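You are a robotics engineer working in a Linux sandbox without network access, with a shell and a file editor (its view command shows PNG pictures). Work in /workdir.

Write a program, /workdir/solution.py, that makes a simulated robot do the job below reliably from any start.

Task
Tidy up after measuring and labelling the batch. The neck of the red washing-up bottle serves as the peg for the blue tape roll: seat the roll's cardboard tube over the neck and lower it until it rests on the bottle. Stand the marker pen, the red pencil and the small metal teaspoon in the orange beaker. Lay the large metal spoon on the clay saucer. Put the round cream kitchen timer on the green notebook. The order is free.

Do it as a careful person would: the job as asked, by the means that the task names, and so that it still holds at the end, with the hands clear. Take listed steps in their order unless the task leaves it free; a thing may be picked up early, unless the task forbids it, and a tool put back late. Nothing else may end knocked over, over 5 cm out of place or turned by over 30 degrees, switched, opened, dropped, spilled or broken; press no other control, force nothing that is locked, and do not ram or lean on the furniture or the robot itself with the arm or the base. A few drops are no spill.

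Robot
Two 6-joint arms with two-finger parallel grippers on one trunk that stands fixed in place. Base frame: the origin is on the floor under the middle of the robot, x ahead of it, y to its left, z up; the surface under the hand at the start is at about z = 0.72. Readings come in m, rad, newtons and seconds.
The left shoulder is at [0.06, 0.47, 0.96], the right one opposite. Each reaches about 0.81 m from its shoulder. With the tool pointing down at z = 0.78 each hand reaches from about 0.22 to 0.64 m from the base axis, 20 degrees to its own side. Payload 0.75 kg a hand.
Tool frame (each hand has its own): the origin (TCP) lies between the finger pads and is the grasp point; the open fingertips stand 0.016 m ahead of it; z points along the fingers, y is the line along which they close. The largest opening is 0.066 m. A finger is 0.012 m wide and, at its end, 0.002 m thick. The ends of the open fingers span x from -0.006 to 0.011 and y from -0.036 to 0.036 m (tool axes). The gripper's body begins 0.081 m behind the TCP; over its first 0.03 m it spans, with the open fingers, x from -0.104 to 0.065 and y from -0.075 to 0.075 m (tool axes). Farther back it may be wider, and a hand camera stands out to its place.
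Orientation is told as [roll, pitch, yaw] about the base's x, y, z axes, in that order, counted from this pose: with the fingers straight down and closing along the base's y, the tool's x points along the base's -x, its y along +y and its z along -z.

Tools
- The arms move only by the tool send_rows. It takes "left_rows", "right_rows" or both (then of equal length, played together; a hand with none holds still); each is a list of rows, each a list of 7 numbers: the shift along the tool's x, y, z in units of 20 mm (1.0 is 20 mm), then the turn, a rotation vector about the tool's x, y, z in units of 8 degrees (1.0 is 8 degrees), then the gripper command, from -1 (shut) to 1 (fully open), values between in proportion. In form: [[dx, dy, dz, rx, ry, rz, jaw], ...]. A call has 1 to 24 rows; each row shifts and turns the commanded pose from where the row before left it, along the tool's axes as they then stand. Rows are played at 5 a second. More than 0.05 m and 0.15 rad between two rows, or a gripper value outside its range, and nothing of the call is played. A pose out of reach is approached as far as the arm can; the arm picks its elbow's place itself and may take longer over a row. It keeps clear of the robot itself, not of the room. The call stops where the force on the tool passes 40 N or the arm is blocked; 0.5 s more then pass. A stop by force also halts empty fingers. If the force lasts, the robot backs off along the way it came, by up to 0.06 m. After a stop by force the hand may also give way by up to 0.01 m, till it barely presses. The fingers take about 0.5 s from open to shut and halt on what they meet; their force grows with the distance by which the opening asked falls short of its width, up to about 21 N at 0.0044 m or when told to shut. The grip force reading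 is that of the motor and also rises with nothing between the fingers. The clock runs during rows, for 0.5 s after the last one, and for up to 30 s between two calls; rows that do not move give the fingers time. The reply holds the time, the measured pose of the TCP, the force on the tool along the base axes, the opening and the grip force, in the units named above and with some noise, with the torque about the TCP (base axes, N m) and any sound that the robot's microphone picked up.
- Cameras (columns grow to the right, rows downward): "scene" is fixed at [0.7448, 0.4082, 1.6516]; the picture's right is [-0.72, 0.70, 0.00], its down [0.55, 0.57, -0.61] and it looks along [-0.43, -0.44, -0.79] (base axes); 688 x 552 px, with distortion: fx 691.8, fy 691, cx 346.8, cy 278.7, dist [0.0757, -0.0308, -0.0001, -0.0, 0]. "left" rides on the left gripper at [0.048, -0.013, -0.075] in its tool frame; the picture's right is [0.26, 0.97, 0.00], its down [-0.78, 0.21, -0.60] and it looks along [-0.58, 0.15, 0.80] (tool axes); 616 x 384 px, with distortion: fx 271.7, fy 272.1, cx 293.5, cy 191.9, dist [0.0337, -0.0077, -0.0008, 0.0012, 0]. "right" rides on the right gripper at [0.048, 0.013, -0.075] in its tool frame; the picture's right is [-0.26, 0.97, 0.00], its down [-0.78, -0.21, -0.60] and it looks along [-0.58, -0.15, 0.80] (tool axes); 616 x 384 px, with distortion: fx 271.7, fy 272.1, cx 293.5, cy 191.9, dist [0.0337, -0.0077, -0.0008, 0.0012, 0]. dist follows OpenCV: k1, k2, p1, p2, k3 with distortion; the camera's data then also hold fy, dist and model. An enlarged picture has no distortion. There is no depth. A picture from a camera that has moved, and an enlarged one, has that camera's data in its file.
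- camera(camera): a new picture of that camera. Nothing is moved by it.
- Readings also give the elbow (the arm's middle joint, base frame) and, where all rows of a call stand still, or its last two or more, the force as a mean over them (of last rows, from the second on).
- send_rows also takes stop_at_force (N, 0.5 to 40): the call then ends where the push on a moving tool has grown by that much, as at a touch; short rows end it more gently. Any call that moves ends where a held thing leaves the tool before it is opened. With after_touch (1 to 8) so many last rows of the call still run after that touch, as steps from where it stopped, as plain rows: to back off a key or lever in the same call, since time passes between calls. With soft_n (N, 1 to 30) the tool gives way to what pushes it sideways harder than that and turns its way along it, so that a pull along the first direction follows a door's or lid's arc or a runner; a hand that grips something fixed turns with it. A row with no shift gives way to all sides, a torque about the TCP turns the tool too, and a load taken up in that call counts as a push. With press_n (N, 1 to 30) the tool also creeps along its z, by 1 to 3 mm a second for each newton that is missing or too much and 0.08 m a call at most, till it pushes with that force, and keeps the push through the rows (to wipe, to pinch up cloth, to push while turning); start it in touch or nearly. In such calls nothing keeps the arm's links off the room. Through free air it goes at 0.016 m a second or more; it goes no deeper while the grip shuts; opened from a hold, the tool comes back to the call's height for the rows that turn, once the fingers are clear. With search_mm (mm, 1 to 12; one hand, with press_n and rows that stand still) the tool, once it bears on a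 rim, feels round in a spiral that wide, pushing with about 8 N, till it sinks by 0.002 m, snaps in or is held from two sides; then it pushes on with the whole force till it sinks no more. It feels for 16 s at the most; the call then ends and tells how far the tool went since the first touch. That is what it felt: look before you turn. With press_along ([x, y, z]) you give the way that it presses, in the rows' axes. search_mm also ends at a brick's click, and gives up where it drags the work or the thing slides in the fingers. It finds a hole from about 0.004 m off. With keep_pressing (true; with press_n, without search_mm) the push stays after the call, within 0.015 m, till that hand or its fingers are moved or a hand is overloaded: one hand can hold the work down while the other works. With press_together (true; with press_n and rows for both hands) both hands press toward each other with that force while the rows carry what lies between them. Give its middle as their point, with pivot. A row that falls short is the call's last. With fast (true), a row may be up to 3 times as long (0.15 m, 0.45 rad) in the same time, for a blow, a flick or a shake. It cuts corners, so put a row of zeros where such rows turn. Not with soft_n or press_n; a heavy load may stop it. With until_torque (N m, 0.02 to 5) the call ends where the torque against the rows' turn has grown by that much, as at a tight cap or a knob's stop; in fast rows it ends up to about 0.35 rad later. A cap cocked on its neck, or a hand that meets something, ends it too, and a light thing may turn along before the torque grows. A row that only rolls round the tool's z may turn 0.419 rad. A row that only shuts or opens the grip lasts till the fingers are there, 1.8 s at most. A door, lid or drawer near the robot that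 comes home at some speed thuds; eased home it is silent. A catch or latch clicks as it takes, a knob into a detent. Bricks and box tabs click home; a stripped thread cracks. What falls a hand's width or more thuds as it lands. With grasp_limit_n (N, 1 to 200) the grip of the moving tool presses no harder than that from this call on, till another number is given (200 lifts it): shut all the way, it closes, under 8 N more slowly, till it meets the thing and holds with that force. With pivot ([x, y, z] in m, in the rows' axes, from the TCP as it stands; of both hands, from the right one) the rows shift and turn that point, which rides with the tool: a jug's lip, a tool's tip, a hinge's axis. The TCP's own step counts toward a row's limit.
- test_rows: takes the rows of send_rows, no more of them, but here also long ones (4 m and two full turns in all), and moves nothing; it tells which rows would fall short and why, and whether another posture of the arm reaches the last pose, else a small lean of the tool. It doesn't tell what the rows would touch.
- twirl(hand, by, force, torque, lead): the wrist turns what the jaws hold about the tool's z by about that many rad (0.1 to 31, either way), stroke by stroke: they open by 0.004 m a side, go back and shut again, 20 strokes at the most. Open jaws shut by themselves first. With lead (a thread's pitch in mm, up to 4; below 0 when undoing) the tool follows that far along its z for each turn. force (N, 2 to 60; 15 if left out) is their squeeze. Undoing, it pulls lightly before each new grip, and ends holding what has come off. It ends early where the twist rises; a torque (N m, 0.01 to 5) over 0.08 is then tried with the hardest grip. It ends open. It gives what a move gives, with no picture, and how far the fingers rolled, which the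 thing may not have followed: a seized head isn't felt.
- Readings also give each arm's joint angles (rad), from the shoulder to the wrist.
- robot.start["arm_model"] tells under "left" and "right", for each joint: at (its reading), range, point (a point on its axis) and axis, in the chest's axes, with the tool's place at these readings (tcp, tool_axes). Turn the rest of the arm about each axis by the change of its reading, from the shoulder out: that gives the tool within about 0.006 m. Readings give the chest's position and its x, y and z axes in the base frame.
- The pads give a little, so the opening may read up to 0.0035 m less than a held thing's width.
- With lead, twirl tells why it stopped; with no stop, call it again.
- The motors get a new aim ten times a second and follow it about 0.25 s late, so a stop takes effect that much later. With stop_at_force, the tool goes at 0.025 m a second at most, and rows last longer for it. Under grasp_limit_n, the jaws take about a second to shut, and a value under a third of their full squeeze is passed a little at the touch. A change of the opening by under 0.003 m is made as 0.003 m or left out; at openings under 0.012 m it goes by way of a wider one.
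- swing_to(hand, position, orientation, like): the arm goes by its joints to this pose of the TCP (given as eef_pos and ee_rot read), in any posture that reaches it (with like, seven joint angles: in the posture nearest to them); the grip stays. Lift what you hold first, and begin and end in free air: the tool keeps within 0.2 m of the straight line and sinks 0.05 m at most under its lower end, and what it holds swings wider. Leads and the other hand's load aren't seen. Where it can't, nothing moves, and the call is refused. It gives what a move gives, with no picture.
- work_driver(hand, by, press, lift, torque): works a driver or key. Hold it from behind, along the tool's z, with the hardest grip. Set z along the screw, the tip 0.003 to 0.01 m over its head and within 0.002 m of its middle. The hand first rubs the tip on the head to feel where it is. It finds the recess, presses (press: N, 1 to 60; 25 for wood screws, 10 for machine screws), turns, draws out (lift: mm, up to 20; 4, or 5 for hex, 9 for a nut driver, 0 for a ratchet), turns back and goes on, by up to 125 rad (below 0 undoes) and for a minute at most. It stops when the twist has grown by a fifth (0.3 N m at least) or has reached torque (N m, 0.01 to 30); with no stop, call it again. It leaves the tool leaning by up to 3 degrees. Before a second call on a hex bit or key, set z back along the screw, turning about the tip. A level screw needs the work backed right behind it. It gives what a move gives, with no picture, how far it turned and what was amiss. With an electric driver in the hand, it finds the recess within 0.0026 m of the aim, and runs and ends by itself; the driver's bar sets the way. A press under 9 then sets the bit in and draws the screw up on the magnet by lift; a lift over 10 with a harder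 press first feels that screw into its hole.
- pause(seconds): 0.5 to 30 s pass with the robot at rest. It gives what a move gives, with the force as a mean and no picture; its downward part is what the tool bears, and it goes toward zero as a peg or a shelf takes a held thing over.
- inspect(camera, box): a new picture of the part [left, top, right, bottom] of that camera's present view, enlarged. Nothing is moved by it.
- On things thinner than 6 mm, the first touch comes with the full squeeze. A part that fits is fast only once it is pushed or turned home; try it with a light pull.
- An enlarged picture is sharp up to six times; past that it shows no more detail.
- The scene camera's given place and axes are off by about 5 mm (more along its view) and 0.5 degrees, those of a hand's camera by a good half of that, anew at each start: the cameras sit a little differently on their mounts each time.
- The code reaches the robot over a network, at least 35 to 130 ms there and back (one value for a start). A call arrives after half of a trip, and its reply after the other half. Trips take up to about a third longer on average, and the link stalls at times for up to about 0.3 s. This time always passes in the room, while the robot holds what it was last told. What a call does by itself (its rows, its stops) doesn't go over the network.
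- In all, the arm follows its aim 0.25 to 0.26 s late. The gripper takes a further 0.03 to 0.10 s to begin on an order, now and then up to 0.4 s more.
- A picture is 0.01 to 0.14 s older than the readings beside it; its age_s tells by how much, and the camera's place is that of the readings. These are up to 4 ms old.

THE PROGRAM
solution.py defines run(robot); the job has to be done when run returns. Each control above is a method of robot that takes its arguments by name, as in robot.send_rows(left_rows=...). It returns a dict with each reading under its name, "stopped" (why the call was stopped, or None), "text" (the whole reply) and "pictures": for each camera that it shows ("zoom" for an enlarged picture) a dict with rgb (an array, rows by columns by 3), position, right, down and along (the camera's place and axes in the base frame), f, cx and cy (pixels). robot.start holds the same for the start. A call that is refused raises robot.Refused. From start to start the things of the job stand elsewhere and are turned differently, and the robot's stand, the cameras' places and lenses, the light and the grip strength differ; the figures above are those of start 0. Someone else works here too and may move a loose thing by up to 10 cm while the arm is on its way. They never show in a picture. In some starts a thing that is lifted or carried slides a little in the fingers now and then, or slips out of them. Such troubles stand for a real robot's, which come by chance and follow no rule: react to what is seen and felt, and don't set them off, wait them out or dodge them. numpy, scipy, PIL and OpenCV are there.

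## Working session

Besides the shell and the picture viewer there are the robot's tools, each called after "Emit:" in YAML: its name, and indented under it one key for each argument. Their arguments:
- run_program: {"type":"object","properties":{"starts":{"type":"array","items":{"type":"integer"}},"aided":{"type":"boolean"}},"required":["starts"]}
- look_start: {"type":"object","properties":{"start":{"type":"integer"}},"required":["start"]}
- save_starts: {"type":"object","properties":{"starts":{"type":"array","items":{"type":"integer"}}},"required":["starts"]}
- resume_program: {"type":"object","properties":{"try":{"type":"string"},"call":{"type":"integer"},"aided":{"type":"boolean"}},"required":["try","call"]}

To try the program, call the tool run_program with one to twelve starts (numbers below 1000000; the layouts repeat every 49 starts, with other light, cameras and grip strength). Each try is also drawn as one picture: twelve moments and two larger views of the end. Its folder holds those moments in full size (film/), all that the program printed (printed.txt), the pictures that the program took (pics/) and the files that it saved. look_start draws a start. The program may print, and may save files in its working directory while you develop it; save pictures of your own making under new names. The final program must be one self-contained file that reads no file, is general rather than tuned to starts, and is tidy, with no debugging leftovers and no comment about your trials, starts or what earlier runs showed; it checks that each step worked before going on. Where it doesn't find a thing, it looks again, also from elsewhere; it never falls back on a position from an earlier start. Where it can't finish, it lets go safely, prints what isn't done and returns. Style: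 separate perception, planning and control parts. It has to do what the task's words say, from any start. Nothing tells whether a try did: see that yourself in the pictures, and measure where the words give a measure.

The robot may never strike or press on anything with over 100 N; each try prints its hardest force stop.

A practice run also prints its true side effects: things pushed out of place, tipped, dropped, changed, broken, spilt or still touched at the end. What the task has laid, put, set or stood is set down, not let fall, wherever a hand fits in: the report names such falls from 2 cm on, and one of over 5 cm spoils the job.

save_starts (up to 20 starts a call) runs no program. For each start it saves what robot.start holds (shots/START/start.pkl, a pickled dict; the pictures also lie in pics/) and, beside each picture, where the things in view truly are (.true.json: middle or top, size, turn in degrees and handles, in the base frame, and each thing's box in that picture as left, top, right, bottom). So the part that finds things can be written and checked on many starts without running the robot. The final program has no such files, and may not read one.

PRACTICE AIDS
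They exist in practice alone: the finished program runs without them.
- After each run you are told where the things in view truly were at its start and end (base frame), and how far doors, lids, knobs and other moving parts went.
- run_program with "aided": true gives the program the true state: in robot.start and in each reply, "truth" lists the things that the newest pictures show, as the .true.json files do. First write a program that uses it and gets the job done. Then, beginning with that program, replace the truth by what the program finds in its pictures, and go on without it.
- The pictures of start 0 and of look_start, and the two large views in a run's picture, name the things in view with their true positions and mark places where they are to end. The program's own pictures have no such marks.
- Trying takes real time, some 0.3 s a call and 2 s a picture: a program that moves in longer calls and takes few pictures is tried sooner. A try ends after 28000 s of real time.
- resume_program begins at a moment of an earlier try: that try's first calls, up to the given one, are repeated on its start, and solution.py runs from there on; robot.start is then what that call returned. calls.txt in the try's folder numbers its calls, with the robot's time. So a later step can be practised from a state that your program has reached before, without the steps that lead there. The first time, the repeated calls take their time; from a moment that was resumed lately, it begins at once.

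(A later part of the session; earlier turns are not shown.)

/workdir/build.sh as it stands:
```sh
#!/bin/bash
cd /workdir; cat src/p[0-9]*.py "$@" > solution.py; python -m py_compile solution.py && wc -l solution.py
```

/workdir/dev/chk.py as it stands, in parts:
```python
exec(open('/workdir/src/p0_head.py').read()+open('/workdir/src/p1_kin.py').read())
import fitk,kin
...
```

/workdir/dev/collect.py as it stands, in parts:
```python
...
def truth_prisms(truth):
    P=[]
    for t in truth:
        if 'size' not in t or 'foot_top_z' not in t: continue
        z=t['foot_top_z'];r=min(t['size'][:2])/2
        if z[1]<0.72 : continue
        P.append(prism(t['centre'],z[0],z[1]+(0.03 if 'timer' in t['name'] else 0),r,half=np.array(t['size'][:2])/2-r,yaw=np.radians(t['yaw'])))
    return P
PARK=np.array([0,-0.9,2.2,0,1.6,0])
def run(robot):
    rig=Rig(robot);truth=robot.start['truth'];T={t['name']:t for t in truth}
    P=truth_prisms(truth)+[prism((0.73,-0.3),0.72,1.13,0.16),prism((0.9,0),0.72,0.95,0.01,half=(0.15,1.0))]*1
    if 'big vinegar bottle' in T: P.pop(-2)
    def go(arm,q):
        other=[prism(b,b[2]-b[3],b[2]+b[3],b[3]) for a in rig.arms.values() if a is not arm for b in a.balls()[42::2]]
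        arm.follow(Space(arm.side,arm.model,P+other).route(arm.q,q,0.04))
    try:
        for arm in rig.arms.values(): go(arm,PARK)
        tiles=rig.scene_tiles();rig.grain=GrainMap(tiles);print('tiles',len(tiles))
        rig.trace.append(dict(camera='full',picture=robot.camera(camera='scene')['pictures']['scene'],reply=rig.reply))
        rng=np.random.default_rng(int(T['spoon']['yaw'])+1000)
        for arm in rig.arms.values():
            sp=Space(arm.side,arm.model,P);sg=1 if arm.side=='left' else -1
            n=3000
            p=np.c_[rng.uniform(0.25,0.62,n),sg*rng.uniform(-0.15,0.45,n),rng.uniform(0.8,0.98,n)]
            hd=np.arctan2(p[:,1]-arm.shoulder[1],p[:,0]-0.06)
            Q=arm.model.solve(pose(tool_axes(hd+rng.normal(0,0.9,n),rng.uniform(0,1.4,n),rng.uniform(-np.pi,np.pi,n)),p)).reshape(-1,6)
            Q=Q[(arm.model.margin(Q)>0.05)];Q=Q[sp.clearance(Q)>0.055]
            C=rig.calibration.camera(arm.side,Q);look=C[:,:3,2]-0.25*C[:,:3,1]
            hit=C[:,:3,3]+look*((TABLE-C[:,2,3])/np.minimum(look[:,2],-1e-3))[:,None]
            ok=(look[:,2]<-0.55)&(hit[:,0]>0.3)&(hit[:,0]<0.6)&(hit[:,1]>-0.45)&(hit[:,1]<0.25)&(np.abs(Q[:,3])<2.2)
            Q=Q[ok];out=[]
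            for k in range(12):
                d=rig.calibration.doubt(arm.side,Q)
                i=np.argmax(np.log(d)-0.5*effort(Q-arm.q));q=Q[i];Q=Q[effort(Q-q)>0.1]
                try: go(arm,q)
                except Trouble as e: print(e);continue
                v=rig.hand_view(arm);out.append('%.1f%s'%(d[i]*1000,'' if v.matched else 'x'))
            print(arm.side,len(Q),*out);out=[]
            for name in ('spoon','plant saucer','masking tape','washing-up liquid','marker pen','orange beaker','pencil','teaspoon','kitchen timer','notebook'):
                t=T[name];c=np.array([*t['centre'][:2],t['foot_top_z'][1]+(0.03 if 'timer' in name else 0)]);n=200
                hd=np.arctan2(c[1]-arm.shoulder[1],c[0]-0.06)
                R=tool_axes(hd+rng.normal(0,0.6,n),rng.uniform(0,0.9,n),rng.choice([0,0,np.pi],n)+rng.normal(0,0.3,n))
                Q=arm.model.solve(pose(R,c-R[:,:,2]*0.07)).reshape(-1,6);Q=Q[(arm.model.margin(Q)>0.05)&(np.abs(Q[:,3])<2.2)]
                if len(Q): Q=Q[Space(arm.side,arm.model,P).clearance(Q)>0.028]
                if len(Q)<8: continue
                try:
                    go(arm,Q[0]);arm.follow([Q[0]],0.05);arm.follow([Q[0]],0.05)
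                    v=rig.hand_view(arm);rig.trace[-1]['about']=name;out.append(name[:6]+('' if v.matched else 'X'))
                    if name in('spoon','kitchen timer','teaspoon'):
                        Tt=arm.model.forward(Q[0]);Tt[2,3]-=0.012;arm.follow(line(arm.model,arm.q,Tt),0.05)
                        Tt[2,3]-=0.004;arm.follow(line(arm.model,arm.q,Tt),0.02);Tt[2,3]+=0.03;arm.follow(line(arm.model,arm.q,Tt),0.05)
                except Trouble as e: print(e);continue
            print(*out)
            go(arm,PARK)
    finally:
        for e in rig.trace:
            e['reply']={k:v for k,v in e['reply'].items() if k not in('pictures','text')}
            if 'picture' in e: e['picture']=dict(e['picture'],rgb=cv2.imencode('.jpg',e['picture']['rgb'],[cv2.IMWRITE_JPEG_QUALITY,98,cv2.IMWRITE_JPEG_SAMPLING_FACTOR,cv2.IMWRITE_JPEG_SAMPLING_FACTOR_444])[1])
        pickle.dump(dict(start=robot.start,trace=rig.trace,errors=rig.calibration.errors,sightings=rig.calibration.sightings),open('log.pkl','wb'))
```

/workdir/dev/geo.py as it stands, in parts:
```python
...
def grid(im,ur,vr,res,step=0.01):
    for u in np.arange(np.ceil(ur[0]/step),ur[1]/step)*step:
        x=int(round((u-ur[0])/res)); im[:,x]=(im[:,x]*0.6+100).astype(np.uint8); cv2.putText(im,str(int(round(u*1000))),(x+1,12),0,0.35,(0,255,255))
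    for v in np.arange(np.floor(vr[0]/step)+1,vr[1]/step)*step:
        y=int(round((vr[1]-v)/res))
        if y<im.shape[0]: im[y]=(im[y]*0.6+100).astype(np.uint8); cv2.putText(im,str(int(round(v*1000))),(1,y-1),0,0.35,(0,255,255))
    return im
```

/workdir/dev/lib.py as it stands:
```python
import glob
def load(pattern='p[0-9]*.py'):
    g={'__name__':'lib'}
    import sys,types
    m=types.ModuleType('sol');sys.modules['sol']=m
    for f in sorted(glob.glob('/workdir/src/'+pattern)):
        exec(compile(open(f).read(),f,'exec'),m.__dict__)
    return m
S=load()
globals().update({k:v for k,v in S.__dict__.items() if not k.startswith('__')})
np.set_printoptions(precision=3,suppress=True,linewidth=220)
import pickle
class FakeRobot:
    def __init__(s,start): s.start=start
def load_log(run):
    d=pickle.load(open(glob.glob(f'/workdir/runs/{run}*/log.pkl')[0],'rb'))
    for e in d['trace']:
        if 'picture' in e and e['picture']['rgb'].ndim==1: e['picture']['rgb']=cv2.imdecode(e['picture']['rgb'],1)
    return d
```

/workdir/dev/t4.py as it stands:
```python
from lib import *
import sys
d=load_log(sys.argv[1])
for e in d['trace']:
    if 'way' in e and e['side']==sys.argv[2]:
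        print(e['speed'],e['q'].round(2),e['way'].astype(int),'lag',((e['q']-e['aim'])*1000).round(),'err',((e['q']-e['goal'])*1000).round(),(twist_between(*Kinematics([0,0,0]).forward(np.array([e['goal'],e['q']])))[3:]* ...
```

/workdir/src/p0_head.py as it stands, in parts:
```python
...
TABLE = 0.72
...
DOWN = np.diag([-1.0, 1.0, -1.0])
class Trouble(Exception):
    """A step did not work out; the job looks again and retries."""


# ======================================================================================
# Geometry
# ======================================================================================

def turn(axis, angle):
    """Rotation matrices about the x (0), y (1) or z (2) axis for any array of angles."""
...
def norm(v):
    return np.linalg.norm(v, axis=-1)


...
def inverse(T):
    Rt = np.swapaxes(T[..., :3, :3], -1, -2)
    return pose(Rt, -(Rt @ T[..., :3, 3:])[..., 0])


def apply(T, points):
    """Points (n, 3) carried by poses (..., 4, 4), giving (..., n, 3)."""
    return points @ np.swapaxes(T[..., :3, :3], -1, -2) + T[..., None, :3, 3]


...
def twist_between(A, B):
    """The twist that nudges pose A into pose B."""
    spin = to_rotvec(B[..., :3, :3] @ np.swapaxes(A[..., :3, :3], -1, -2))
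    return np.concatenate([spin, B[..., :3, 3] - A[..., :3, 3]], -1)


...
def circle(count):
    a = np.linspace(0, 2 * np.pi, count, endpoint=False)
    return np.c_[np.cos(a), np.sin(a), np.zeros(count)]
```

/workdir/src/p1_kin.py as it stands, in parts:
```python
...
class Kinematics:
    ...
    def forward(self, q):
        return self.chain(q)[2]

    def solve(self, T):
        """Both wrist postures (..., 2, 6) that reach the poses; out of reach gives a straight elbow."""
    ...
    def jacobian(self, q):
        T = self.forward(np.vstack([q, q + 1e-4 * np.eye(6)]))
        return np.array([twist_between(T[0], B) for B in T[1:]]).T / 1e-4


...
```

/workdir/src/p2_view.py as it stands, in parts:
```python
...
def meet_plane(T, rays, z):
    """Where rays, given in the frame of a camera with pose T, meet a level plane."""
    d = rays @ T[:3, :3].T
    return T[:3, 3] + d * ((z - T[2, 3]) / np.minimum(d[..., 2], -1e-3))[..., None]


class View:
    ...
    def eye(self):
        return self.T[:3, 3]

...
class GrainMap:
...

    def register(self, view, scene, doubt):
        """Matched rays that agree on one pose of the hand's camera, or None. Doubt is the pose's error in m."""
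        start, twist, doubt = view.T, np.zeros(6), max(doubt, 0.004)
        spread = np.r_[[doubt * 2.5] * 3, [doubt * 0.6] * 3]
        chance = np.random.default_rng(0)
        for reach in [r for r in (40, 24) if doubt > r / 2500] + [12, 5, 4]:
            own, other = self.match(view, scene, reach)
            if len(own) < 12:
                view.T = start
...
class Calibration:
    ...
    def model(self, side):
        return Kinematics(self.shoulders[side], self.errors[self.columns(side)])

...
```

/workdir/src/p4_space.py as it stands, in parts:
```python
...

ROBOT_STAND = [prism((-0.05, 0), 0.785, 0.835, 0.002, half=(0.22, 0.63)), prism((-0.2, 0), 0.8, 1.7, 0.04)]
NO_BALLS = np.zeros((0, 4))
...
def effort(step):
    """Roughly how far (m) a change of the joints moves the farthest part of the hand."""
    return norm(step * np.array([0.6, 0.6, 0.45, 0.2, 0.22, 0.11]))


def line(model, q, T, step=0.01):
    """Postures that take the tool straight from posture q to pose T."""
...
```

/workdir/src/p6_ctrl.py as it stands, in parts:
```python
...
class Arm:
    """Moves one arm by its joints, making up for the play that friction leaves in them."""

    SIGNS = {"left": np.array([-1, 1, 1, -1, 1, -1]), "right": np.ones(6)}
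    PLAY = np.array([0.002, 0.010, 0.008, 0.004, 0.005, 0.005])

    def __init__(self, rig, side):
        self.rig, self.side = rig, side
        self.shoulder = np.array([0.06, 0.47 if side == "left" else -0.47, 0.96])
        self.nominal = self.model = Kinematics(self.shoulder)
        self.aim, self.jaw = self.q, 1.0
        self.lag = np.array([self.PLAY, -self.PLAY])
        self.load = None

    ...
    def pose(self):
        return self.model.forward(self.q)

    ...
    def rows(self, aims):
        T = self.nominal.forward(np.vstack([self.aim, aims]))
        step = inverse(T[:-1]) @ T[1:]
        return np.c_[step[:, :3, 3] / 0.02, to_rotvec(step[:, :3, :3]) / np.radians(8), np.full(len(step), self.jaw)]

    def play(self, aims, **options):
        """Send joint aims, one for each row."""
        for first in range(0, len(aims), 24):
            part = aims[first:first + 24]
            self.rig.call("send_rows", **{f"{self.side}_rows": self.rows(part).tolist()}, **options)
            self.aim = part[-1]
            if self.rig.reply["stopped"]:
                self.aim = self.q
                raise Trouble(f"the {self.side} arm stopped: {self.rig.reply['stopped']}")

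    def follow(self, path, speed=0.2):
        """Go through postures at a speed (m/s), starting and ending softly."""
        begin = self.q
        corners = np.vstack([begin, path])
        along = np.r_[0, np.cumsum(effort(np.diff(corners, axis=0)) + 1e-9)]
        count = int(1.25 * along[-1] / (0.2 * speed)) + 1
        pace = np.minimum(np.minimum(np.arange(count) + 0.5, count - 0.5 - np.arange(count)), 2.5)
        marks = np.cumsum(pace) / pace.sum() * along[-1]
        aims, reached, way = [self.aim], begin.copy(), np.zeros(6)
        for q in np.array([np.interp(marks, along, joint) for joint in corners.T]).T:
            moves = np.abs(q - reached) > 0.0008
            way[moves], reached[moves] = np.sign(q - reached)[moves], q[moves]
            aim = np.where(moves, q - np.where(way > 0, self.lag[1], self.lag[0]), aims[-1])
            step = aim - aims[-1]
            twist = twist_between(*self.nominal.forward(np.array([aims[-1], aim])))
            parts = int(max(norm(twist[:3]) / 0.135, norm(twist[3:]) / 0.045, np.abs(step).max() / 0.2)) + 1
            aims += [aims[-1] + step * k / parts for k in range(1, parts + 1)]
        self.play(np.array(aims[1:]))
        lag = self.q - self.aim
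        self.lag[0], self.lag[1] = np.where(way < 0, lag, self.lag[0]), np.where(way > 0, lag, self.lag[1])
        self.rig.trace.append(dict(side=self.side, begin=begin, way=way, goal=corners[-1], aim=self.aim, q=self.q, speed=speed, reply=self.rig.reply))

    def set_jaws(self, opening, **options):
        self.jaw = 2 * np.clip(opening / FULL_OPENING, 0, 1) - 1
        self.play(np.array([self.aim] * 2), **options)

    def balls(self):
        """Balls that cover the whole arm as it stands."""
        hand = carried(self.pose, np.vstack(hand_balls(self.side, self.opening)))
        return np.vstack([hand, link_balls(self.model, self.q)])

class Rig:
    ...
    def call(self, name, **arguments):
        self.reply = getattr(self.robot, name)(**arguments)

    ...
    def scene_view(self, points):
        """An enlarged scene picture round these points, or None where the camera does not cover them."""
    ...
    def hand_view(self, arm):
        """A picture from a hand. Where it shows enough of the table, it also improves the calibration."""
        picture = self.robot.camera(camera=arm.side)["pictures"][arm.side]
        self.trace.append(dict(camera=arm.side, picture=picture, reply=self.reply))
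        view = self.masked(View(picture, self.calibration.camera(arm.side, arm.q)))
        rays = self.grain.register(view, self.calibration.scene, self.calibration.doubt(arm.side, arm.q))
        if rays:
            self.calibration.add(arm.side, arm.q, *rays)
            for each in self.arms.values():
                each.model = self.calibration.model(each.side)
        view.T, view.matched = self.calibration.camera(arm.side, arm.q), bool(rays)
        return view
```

View /workdir/dev/m.png

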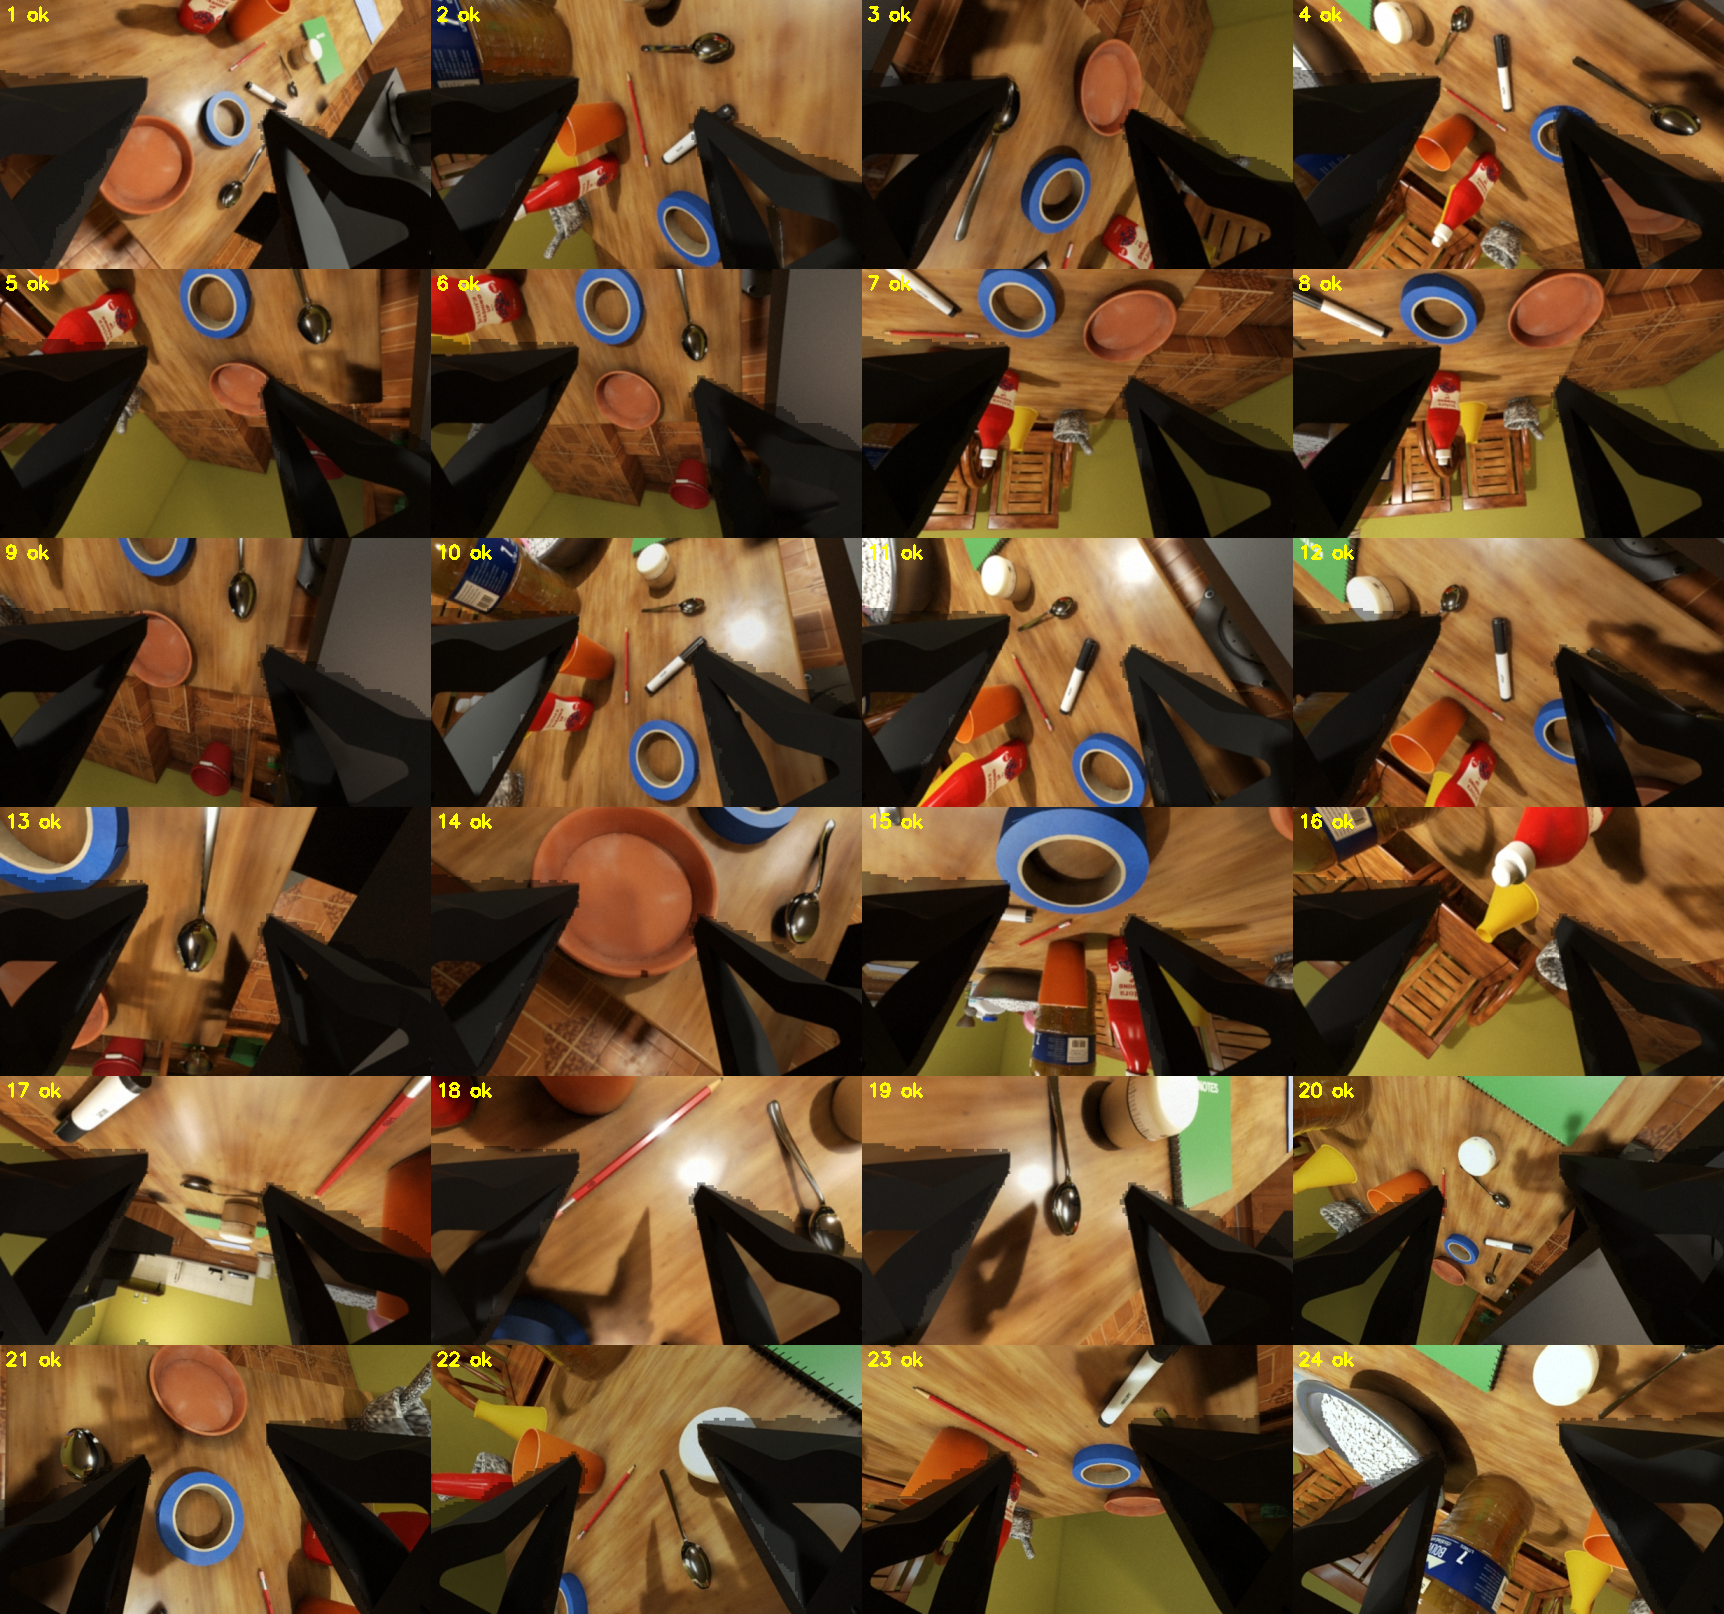

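```bash
cd /workdir/dev; python t4.py 006 right | sed -n 9,30p; grep -n -i "stop" ../runs/006_start0/calls.txt | head; sed -n 108,120p ../runs/006_start0/calls.txt | cut -c1-200; python - <<'E'
from lib import *
d=load_log('006')
F=[(np.linalg.norm(e['reply'][e['side']+'_contact_force']),e['side'],e['q'].round(2),e['way']) for e in d['trace'] if 'way' in e]
for f in sorted(F,key=lambda f:-f[0])[:12]: print(f)
E
```

```text
0.2 [-0.1   0.51  1.91  0.94  0.55  1.43] [-1  1  0  1 -1 -1] lag [13. -5. -3. 13. 20. -2.] err [ 7.  5.  2.  6. 15.  3.] [-3.6  6.  -2.5]
0.2 [-0.16  0.36  2.1   1.05  1.05  1.14] [-1 -1  1  1  1 -1] lag [ 4. 29. -8. 10.  2. -6.] err [-9. 15. -2. -3.  8. -3.] [-1.4 -2.4 -4.2]
0.2 [-0.22  0.17  2.04  1.16  1.34  0.52] [-1 -1 -1  1  1 -1] lag [ 1. 25. 11.  2. -1.  3.] err [-3. -4.  2. -8. -3.  8.] [-0.6 -1.6 -0.4]
0.2 [-0.32  0.38  2.53  1.59  1.23 -0.39] [-1  1  1  1 -1 -1] lag [ 17.  -5. -13.   9.  12.   7.] err [15.  0. -5.  8. -8.  5.] [ 1.5  3.  -0.9]
0.2 [-0.29  0.22  2.71  2.1   0.83 -1.15] [ 1 -1  1  1 -1 -1] lag [  1.  19. -10. -13.  17.  21.] err [  3.  -6.   3. -23.   5.  14.] [-2.3  4.2  1.6]
0.2 [ 1.24  0.97  0.85 -0.13  1.29 -2.78] [ 1  1 -1 -1  1 -1] lag [-4. -4.  4. -5.  4.  9.] err [ -4.   1.  -8. -23.   6. -12.] [ 6.7 -1.4  2.2]
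0.05 [ 1.24  0.97  0.85 -0.11  1.28 -2.75] [ 1 -1  1  1 -1  1] lag [ -3.  20. -16. -11.  15.  -2.] err [ 0.  1. -6.  2. -3. 11.] [0.2 2.  1.1]
0.05 [ 1.24  0.97  0.86 -0.11  1.28 -2.77] [ 0 -1  1 -1  1 -1] lag [ -3.  20. -11.  -8.   2.   4.] err [ 0. -0.  5. -2. -3. -5.] [ 0.  -0.7 -1.1]
0.05 [ 1.24  0.98  0.88 -0.11  1.24 -2.76] [ 0  1  1  1 -1  1] lag [ -2. -11.   7.  -9.  -4.  -1.] err [  1.  -7.  18.   2. -19.   2.] [-1.2  0.2 -1.2]
0.02 [ 1.23  0.99  0.88 -0.11  1.24 -2.77] [-1  1 -1 -1  1 -1] lag [ 2. -9. 15. -6. -7. -2.] err [-15.   2.  11.   2.  -9.  -6.] [ 6.9 -4.6 -4.3]
0.05 [ 1.24  0.98  0.82 -0.11  1.33 -2.77] [ 1 -1 -1  0  1  1] lag [-3. 50. -9. -6. 10. -1.] err [  0.  30. -24.   1.  17.  -1.] [ -0.6  -1.3 -10.5]
0.2 [ 0.86  0.8   1.27  0.56  0.77 -1.34] [-1 -1  1  1 -1  1] lag [  4.  36. -12. -17.  10.   4.] err [  2. -14. -19.  -8.  14.   6.] [ 2.3  5.  13.2]
0.05 [ 0.85  0.81  1.29  0.58  0.76 -1.34] [-1  1  1  1 -1 -1] lag [-0. -6. -7. -5.  6.  1.] err [-4.  3.  4. 11. -4.  4.] [ 0.8 -1.4 -2.3]
0.05 [ 0.86  0.81  1.29  0.57  0.76 -1.34] [ 1 -1 -1 -1  1 -1] lag [-5. 38. -4. -1.  6.  4.] err [-1.  2.  5.  5. -4.  3.] [-0.2 -0.9 -2. ]
0.2 [0.62 0.9  0.49 0.27 1.23 2.52] [-1  1 -1 -1  1  1] lag [  4.  12. -26.  -2.  16.  -0.] err [  5.  18. -22.  -1.  10.  -5.] [-0.9  3.2 -4.4]
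0.05 [0.61 0.89 0.5  0.27 1.22 2.53] [-1 -1  1  0 -1  1] lag [  3.  48. -20.  -1.  11.  -2.] err [ -2.  10. -12.  -1.   5.  -2.] [ 1.5 -0.4 -2.4]
0.2 [ 0.9   0.53  1.64 -0.07  0.83 -0.09] [ 1 -1  1 -1 -1 -1] lag [ -5.  14.  -8. -14.   8.  12.] err [ -1. -34.  12. -13.  -2.   8.] [ 2.4 -0.4 13.2]
0.05 [ 0.9   0.53  1.66 -0.06  0.82 -0.1 ] [ 0  1 -1  1  1 -1] lag [ -4. -23.  -0. -14.   5.  10.] err [  1. -35.  26.  -8. -11.  -2.] [-0.7 -2.1 10.2]
0.05 [ 0.9   0.56  1.65 -0.05  0.83 -0.09] [-1  1 -1  1  1  1] lag [  2. -26.  14. -14.  -4.   5.] err [ -1.  -3.  14.  -0. -10.   7.] [-1.7 -2.6 -2.2]
0.2 [ 0.76  0.45  1.86 -1.67  0.34 -1.22] [-1  1  1 -1 -1 -1] lag [  4. -23.  -7.  -0.  11.   4.] err [ 2.  3.  1. 14.  3. -6.] [-1.1 -0.6 -2.6]
0.05 [ 0.76  0.44  1.86 -1.68  0.33 -1.23] [-1 -1 -1 -1 -1  1] lag [ -1.  14.   9.   7.   4. -11.] err [ -5.  -0.  -5.   7.  -8. -16.] [ 1.8 -0.1  1.2]
0.05 [ 0.76  0.44  1.86 -1.69  0.34 -1.22] [ 1  0  1 -1  1  1] lag [ -5.  12.  -9.   6.  -0. -14.] err [-0. -2. -2. -1.  4. -3.] [ 1.1 -0.1  2.3]
108 205.2 s send_rows
109 205.3 s camera
110 211.1 s send_rows
111 215.8 s send_rows
112 216.6 s send_rows
113 217.5 s send_rows
114 217.6 s camera
115 218.9 s send_rows
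116 220.4 s send_rows
117 222.1 s send_rows
118 227.5 s send_rows
119 228.6 s send_rows
120 229.5 s send_rows
(np.float64(37.20551034457127), 'right', array([0.61, 0.89, 0.5 , 0.27, 1.22, 2.53]), array([-1., -1.,  1.,  0., -1.,  1.]))
(np.float64(32.43470363669137), 'left', array([-0.76,  0.84,  0.59,  0.16,  1.1 , -1.03]), array([ 1.,  1., -1.,  1.,  1., -1.]))
(np.float64(31.42435361308169), 'right', array([ 1.24,  0.97,  0.85, -0.13,  1.29, -2.78]), array([ 1.,  1., -1., -1.,  1., -1.]))
(np.float64(29.8197920851236), 'right', array([ 1.23,  0.99,  0.88, -0.11,  1.24, -2.77]), array([-1.,  1., -1., -1.,  1., -1.]))
(np.float64(27.27727992304218), 'left', array([-1.18,  1.07,  0.88,  0.3 ,  0.46,  2.19]), array([ 1., -1.,  1., -1.,  1.,  1.]))
(np.float64(26.681829022763786), 'left', array([-1.18,  1.1 ,  0.88,  0.3 ,  0.44,  2.21]), array([ 1., -1.,  1.,  1.,  1.,  1.]))
(np.float64(25.703307180205435), 'left', array([-1.18,  1.14,  0.86,  0.32,  0.42,  2.18]), array([-1.,  1., -1., -1.,  0.,  0.]))
(np.float64(23.451439188245995), 'left', array([-1.17,  1.1 ,  0.88,  0.3 ,  0.44,  2.21]), array([-1.,  1., -1., -1., -1., -1.]))
(np.float64(23.11471392857805), 'left', array([-1.37,  0.85,  1.  ,  0.84,  0.83, -2.74]), array([-1.,  1., -1.,  1.,  1., -1.]))
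(np.float64(20.972601173912594), 'right', array([ 0.86,  0.8 ,  1.27,  0.56,  0.77, -1.34]), array([-1., -1.,  1.,  1., -1.,  1.]))
(np.float64(20.441379601191304), 'right', array([ 0.9 ,  0.53,  1.64, -0.07,  0.83, -0.09]), array([ 1., -1.,  1., -1., -1., -1.]))
(np.float64(19.761072845369505), 'right', array([ 0.87,  0.71,  1.48, -0.51,  0.81,  1.48]), array([-1., -1.,  1.,  0., -1., -1.]))
```

```bash
cd /workdir; python - <<'E'
p='/workdir/src/p6_ctrl.py';s=open(p).read()
a=s.index('    def play(self, aims');b=s.index('    def set_jaws')
s=s[:a]+'''    def play(self, aims, **options):
        """Send joint aims, one for each row."""
        for first in range(0, len(aims), 24):
            part = aims[first:first + 24]
            self.rig.call("send_rows", **{f"{self.side}_rows": self.rows(part).tolist()}, **options)
            self.aim = part[-1]
            if self.rig.reply["stopped"]:
                self.aim, self.lag, self.adrift = self.q, self.usual_lag(self.q), True
                raise Stopped(f"the {self.side} arm was stopped: {self.rig.reply['stopped']}")

    @staticmethod
    def usual_lag(q):
        """Reading minus aim, for joints that last moved backward and forward. Friction grows with the load."""
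        reach = abs(0.62 * np.sin(q[1] + 0.2) + 0.38 * np.sin(q[1] + q[2]))
        return np.array([[0.002, 0.010 + 0.026 * reach ** 2, 0.006, 0.004, 0.005, 0.004],
                         [-0.002, -0.009, -0.008, -0.004, -0.003, -0.004]])

    def follow(self, path, speed=0.2):
        """Go through postures at a speed (m/s), starting and ending softly."""
        corners = np.vstack([self.q, path])
        along = np.r_[0, np.cumsum(effort(np.diff(corners, axis=0)) + 1e-9)]
        count = int(1.25 * along[-1] / (0.2 * speed)) + 1
        pace = np.minimum(np.minimum(np.arange(count) + 0.5, count - 0.5 - np.arange(count)), 2.5)
        marks = np.cumsum(pace) / pace.sum() * along[-1]
        aims, reached, way = [self.aim], corners[0].copy(), np.zeros(6)
        for mark in marks:
            q = np.array([np.interp(mark, along, joint) for joint in corners.T])
            moves = np.abs(q - reached) > self.SLACK
            way[moves], reached[moves] = np.sign(q - reached)[moves], q[moves]
            gone = np.clip(mark / 0.1 - 0.5, 0, 1)
            lag = (1 - gone) * self.lag + gone * self.usual_lag(q)
            aim = np.where(way == 0, aims[-1], reached - np.where(way > 0, lag[1], lag[0]))
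            step = aim - aims[-1]
            twist = twist_between(*self.nominal.forward(np.array([aims[-1], aim])))
            parts = int(max(norm(twist[:3]) / 0.135, norm(twist[3:]) / 0.045, np.abs(step).max() / 0.2)) + 1
            aims += [aims[-1] + step * k / parts for k in range(1, parts + 1)]
        self.play(np.array(aims[1:]))
        surprise = np.where(way == 0, 0, self.q - self.aim - np.where(way > 0, lag[1], lag[0]))
        self.lag = lag + surprise
        self.rig.trace.append(dict(side=self.side, begin=corners[0], way=way, goal=corners[-1], aim=self.aim, q=self.q, speed=speed, reply=self.rig.reply))

    def settle(self, T, within=0.0012, tries=6):
        """Correct the last millimetres toward a pose; its position counts more than its turn."""
        weight = np.r_[[0.06] * 3, [1.0] * 3]
        for _ in range(tries):
            miss = twist_between(self.pose, T) * weight
            if norm(miss[3:]) < within and norm(miss[:3]) < 1.5 * within:
                return
            J = self.model.jacobian(self.q) * weight[:, None]
            self.follow([self.q + np.linalg.solve(J.T @ J + 0.04 ** 2 * np.eye(6), J.T @ miss)], 0.05)

    def retake_aim(self):
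        """After a stop the robot's aim is not known exactly; a swing to where the arm is sets it anew."""
        T = self.nominal.forward(self.aim)
        turned = Rotation.from_matrix(T[:3, :3] @ DOWN).as_euler("xyz")
        joints = np.insert(self.aim * self.SIGNS[self.side], 2, 0)
        self.rig.call("swing_to", hand=self.side, position=T[:3, 3].tolist(), orientation=turned.tolist(), like=joints.tolist())
        self.adrift = False

'''+s[b:]
s=s.replace("    PLAY = np.array([0.002, 0.010, 0.008, 0.004, 0.005, 0.005])\n","    SLACK = np.array([0.001, 0.001, 0.0012, 0.003, 0.003, 0.005])\n")
s=s.replace("        self.lag = np.array([self.PLAY, -self.PLAY])\n","        self.lag, self.adrift = self.usual_lag(self.q), False\n")
s=s.replace('''        if rays:
            self.calibration.add''','''        if rays:
            self.calibration.add''')
open(p,'w').write(s)
p='/workdir/src/p0_head.py';s=open(p).read()
s=s.replace('''retries."""
''','''retries."""


class Stopped(Trouble):
    """The robot ended a move early."""
''',1);open(p,'w').write(s)
p='/workdir/src/p2_view.py';s=open(p).read()
s=s.replace('''    def register(self, view''','''    def leave_out(self, points):
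        """Do not match where a thing with these outer points covers the table."""
        cells = (meet_plane(self.camera, apply(inverse(self.camera), points), TABLE)[:, :2] - self.grid.low) / self.grid.step
        cover = cv2.fillConvexPoly(np.zeros(self.grid.shape, np.uint8), cv2.convexHull(cells[:, ::-1].astype(np.int32)), 1)
        self.seen &= cv2.dilate(cover, np.ones((9, 9), np.uint8)) == 0
        self.grain *= self.seen

    def register(self, view''')
open(p,'w').write(s)
p='/workdir/src/p4_space.py';s=open(p).read()
s=s.replace('''ROBOT_STAND =''','''def corners_of(prisms):
    """Points round the top and bottom edges of prisms."""
    points, ring = [], circle(24)
    for x, y, yaw, half_x, half_y, radius, _, low, high in prisms:
        edge = (ring * radius + np.sign(ring + 1e-9) * [half_x, half_y, 0]) @ turn(2, yaw).T
        points += [edge + [x, y, low], edge + [x, y, high]]
    return np.vstack(points)


ROBOT_STAND =''');open(p,'w').write(s)
p='/workdir/dev/collect.py';s=open(p).read()
s=s.replace("print('tiles',len(tiles))","[rig.grain.leave_out(corners_of([p])) for p in truth_prisms(truth)]")
s=s.replace("""arm.follow([Q[0]],0.05);arm.follow([Q[0]],0.05)""","""Tt=arm.model.forward(Q[0]);n0=len(rig.trace);arm.settle(Tt);st.append((len(rig.trace)-n0,norm(arm.pose[:3,3]-Tt[:3,3])))""")
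s=s.replace("""                    if name in('spoon','kitchen timer','teaspoon'):
                        Tt=arm.model.forward(Q[0]);Tt[2,3]-=0.012;arm.follow(line(arm.model,arm.q,Tt),0.05)
                        Tt[2,3]-=0.004;arm.follow(line(arm.model,arm.q,Tt),0.02);Tt[2,3]+=0.03;arm.follow(line(arm.model,arm.q,Tt),0.05)
""","""                    if name in('spoon','kitchen timer','teaspoon','masking tape','pencil','orange beaker'):
                        rig.scene_view(c+circle(8)*0.12);rig.trace[-1]['about']=name
""")
s=s.replace("            print(*out)\n","            print(*out,'settle',' '.join('%d/%.1f'%(a,b*1000) for a,b in st))\n").replace("*out);out=[]","*out);out=[];st=[]")
s=s.replace("for k in range(12):","for k in range(8):").replace("(np.abs(Q[:,3])<2.2)","(np.abs(Q[:,3])<2.2)&(Q[:,2]>0.75)&(Q[:,2]<2.5)")
s=s.replace("            go(arm,PARK)\n    finally","            go(arm,PARK)\n            if arm.adrift: arm.retake_aim()\n    finally")
s=s.replace("except Trouble as e: print(e);continue","except Trouble as e: print(str(e)[:100],arm.q.round(2));continue")
open(p,'w').write(s)
E
./build.sh dev/collect.py
```

```text
852 solution.py
```

Emit:
run_program:
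  starts: [1,2,3,4]
  aided: true

```text
start 1: the program ran to its end; ended at 275 s after 146 calls; force stops 0; side effects: none; picture: runs/007_start1/film.png
truly, at the start (base frame, m): kitchen timer middle [0.533, -0.183, 0.737], turned 143.0 degrees; notebook middle [0.307, -0.311, 0.726], turned -62.0 degrees; spoon middle [0.237, 0.1, 0.729], turned -78.0 degrees; plant saucer middle [0.42, 0.34, 0.734], turned -90.0 degrees; marker pen middle [0.418, 0.051, 0.729], turned 11.0 degrees; orange beaker middle [0.579, 0.025, 0.778], turned 36.0 degrees; pencil middle [0.366, -0.04, 0.724], turned 7.0 degrees; teaspoon middle [0.322, -0.116, 0.727], turned 15.0 degrees; masking tape middle [0.383, 0.179, 0.732], turned -11.0 degrees; washing-up liquid middle [0.591, 0.235, 0.832], turned -136.0 degrees; dial middle [0.533, -0.183, 0.768], turned to 0.0 degrees (shut 0.0, open 355.0); big vinegar bottle middle [0.731, -0.207, 0.913], turned -46.0 degrees
truly, at the end (base frame, m): kitchen timer middle [0.533, -0.183, 0.737], turned 143.0 degrees; notebook middle [0.307, -0.311, 0.726], turned -62.0 degrees; spoon middle [0.237, 0.1, 0.729], turned -78.0 degrees; plant saucer middle [0.42, 0.34, 0.734], turned -90.0 degrees; marker pen middle [0.418, 0.051, 0.729], turned 11.0 degrees; orange beaker middle [0.642, -0.024, 0.778], turned 36.0 degrees; pencil middle [0.366, -0.04, 0.724], turned 7.0 degrees; teaspoon middle [0.322, -0.116, 0.727], turned 15.0 degrees; masking tape middle [0.383, 0.179, 0.732], turned -11.0 degrees; washing-up liquid middle [0.591, 0.235, 0.832], turned -136.0 degrees
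truly, parts that move: dial turns from 0 (shut) to 355 (open) degrees: 0 at the start, 0 to 0 on the way, 0 at the end
left 454 32.8 19.3 6.9 4.8 4.0 4.0 3.6 3.5
spoon plant  maskin washin marker orange pencil teaspo settle 1/0.6 3/0.6 1/1.0 3/0.8 0/1.1 6/2.0 4/1.0 0/0.5
right 760 37.4 18.6 6.4 3.9 3.7 3.6 3.2 3.3
spoon maskin marker orange pencil teaspo kitche notebo settle 4/0.8 2/1.0 1/0.7 1/0.9 2/1.1 1/0.6 1/0.7 2/0.7

start 2: the program ran to its end; ended at 257 s after 134 calls; force stops 0; side effects: funnel was pushed out of place; basin was pushed out of place; picture: runs/007_start2/film.png
truly, at the start (base frame, m): kitchen timer middle [0.453, -0.201, 0.737], turned -83.0 degrees; notebook middle [0.283, -0.271, 0.726], turned -84.0 degrees; spoon middle [0.212, 0.207, 0.729], turned 71.0 degrees; plant saucer middle [0.423, 0.303, 0.734], turned -5.0 degrees; marker pen middle [0.33, 0.01, 0.729], turned 0.0 degrees; orange beaker middle [0.5, -0.07, 0.778], turned -90.0 degrees; pencil middle [0.318, -0.03, 0.724], turned -178.0 degrees; teaspoon middle [0.358, -0.097, 0.727], turned -154.0 degrees; masking tape middle [0.358, 0.12, 0.732], turned -116.0 degrees; washing-up liquid middle [0.573, 0.044, 0.832], turned 133.0 degrees; dial middle [0.453, -0.201, 0.768], turned to 0.0 degrees (shut 0.0, open 355.0); white bottle cap middle [0.681, -0.257, 1.099], turned -46.0 degrees
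truly, at the end (base frame, m): kitchen timer middle [0.453, -0.201, 0.737], turned -83.0 degrees; notebook middle [0.283, -0.271, 0.726], turned -84.0 degrees; spoon middle [0.212, 0.207, 0.729], turned 71.0 degrees; plant saucer middle [0.423, 0.303, 0.734], turned -5.0 degrees; marker pen middle [0.33, 0.01, 0.729], turned 0.0 degrees; orange beaker middle [0.5, -0.07, 0.778], turned -90.0 degrees; pencil middle [0.318, -0.03, 0.724], turned -178.0 degrees; teaspoon middle [0.358, -0.097, 0.727], turned -154.0 degrees; masking tape middle [0.295, 0.111, 0.732], turned -115.0 degrees; washing-up liquid middle [0.573, 0.044, 0.832], turned 133.0 degrees
truly, parts that move: dial turns from 0 (shut) to 355 (open) degrees: 0 at the start, 0 to 0 on the way, 0 at the end
left 397 33.4 21.0x 22.5 9.1 4.7 4.3 4.0 3.6
plant  maskin washin marker orange pencil teaspo settle 5/0.4 1/0.6 6/1.1 0/0.4 1/0.9 0/1.1 0/1.0
right 515 35.2 14.0 7.7 4.5 4.4 3.3 3.1 3.1
maskin washin marker orange pencil teaspo kitche notebo settle 3/1.0 1/0.4 3/0.7 0/0.2 2/1.0 4/0.4 3/0.5 3/0.8

start 3: the program ran to its end; ended at 280 s after 145 calls; force stops 0; side effects: none; picture: runs/007_start3/film.png
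truly, at the start (base frame, m): kitchen timer middle [0.512, -0.241, 0.737], turned -168.0 degrees; notebook middle [0.342, -0.315, 0.726], turned 95.0 degrees; spoon middle [0.248, 0.056, 0.729], turned 88.0 degrees; plant saucer middle [0.42, 0.24, 0.734], turned -90.0 degrees; marker pen middle [0.357, 0.002, 0.729], turned 6.0 degrees; orange beaker middle [0.618, -0.088, 0.778], turned 99.0 degrees; pencil middle [0.34, -0.092, 0.724], turned -15.0 degrees; teaspoon middle [0.38, -0.2, 0.727], turned 0.0 degrees; masking tape middle [0.37, 0.1, 0.732], turned -90.0 degrees; washing-up liquid middle [0.566, 0.087, 0.832], turned -141.0 degrees; dial middle [0.512, -0.241, 0.768], turned to 0.0 degrees (shut 0.0, open 355.0); white bottle cap middle [0.731, -0.307, 1.099], turned -46.0 degrees; big vinegar bottle middle [0.731, -0.307, 0.913], turned -46.0 degrees
truly, at the end (base frame, m): kitchen timer middle [0.512, -0.241, 0.737], turned -168.0 degrees; notebook middle [0.342, -0.315, 0.726], turned 95.0 degrees; spoon middle [0.248, 0.056, 0.729], turned 88.0 degrees; plant saucer middle [0.42, 0.24, 0.734], turned -90.0 degrees; marker pen middle [0.357, 0.002, 0.729], turned 6.0 degrees; orange beaker middle [0.618, -0.088, 0.778], turned 99.0 degrees; pencil middle [0.34, -0.092, 0.724], turned -15.0 degrees; teaspoon middle [0.38, -0.2, 0.727], turned 0.0 degrees; masking tape middle [0.37, 0.1, 0.732], turned -90.0 degrees; washing-up liquid middle [0.566, 0.087, 0.832], turned -141.0 degrees
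truly, parts that move: dial turns from 0 (shut) to 355 (open) degrees: 0 at the start, 0 to 0 on the way, 0 at the end
left 476 34.4 23.8x 25.2 7.8 5.9 5.6 4.8 4.6
spoon plant X maskin washin marker pencil teaspoX settle 0/0.9 2/0.9 1/0.2 3/0.7 1/1.0 1/0.8 5/0.3
right 710 33.0 18.4 6.8 5.8 4.4 3.9 3.9 4.0
spoon maskin marker orange pencilX teaspoX kitche noteboX settle 6/1.1 4/0.9 6/1.6 5/0.9 2/0.6 1/0.2 0/0.8 1/1.0

start 4: the program ran to its end; ended at 259 s after 131 calls; force stops 0; side effects: none; picture: runs/007_start4/film.png
truly, at the start (base frame, m): kitchen timer middle [0.545, -0.234, 0.737], turned 29.0 degrees; notebook middle [0.363, -0.487, 0.726], turned -143.0 degrees; spoon middle [0.238, 0.041, 0.729], turned -68.0 degrees; plant saucer middle [0.428, 0.263, 0.734], turned 177.0 degrees; marker pen middle [0.446, -0.051, 0.729], turned -112.0 degrees; orange beaker middle [0.574, -0.027, 0.778], turned 64.0 degrees; pencil middle [0.309, -0.183, 0.724], turned 170.0 degrees; teaspoon middle [0.298, -0.262, 0.727], turned -18.0 degrees; masking tape middle [0.41, 0.115, 0.732], turned 0.0 degrees; washing-up liquid middle [0.632, 0.099, 0.832], turned -28.0 degrees; dial middle [0.545, -0.234, 0.768], turned to 0.0 degrees (shut 0.0, open 355.0)
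truly, at the end (base frame, m): kitchen timer middle [0.545, -0.234, 0.737], turned 29.0 degrees; notebook middle [0.363, -0.487, 0.726], turned -143.0 degrees; spoon middle [0.238, 0.041, 0.729], turned -68.0 degrees; plant saucer middle [0.428, 0.263, 0.734], turned 177.0 degrees; marker pen middle [0.446, -0.051, 0.729], turned -112.0 degrees; orange beaker middle [0.574, -0.027, 0.778], turned 64.0 degrees; pencil middle [0.366, -0.193, 0.724], turned 171.0 degrees; teaspoon middle [0.298, -0.262, 0.727], turned -18.0 degrees; masking tape middle [0.41, 0.115, 0.732], turned 0.0 degrees; washing-up liquid middle [0.632, 0.099, 0.832], turned -28.0 degrees
truly, parts that move: dial turns from 0 (shut) to 355 (open) degrees: 0 at the start, 0 to 0 on the way, 0 at the end
left 509 35.6 21.2 7.5 6.8 4.4 4.2 4.1 4.3
spoon plant  maskin washin marker orange pencil settle 1/1.1 3/1.0 0/1.2 0/1.2 5/0.9 3/1.1 1/0.3
right 628 35.3 16.0 6.4 4.9 3.1 2.7 2.6 2.5
spoon maskin marker orange pencil teaspo kitche notebo settle 0/0.7 1/1.1 2/0.7 1/0.7 2/0.9 2/0.3 1/0.9 2/0.8
```

View /workdir/runs/007_start2/film.png

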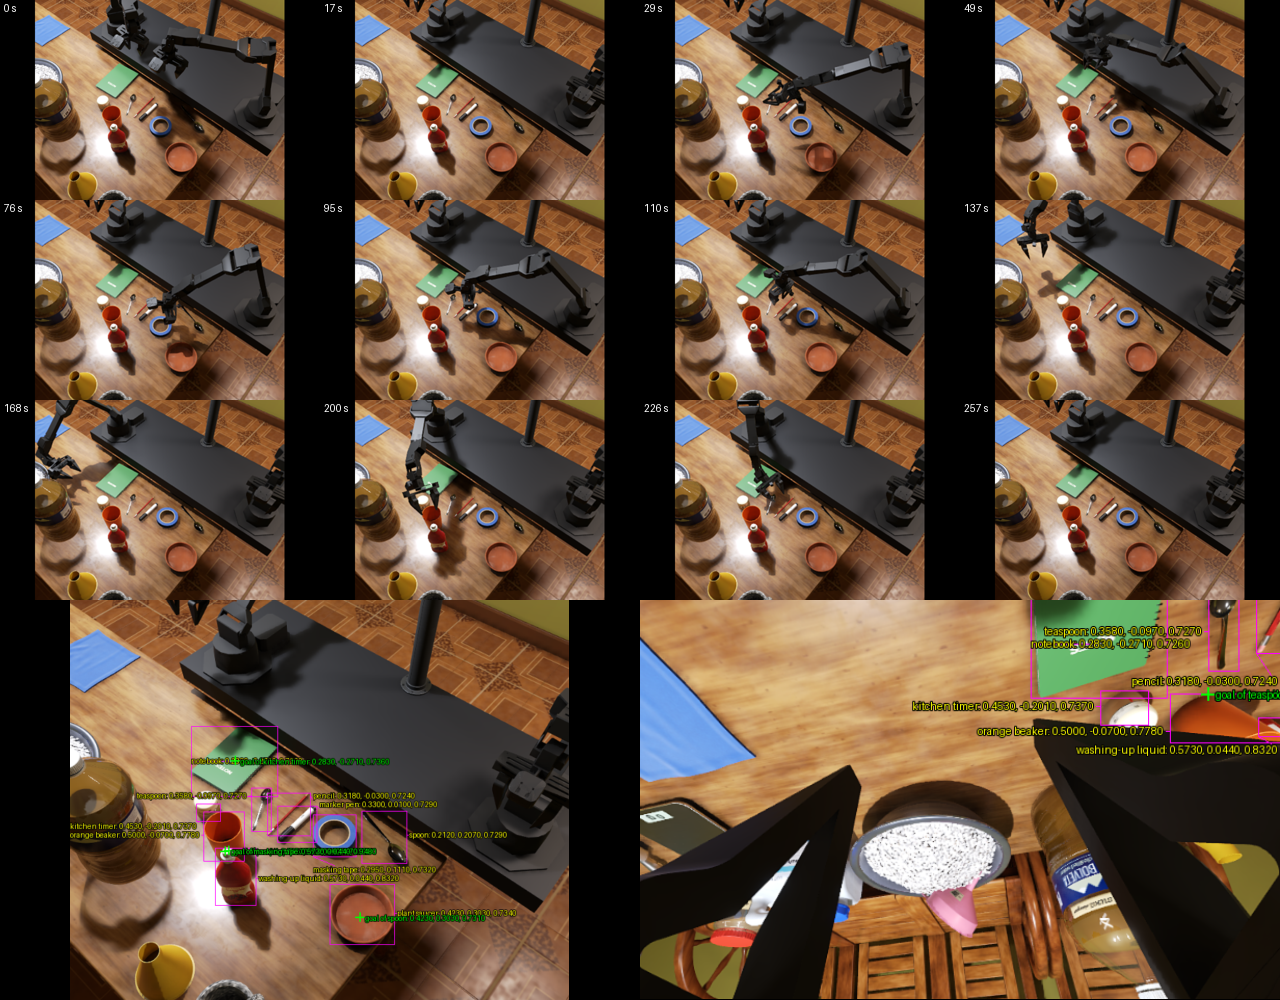

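```bash
ls /workdir/runs/007_start2 /workdir/runs/007_start2/film; du -sh /workdir/runs/007_start2
```

```text
/workdir/runs/007_start2:
calls.txt
film
film.png
log.pkl
pics
printed.txt
solution.py

/workdir/runs/007_start2/film:
00_0s.png
01_17s.png
02_29s.png
03_49s.png
04_76s.png
05_95s.png
06_110s.png
07_137s.png
08_168s.png
09_200s.png
10_226s.png
11_257s.png
32M	/workdir/runs/007_start2
```

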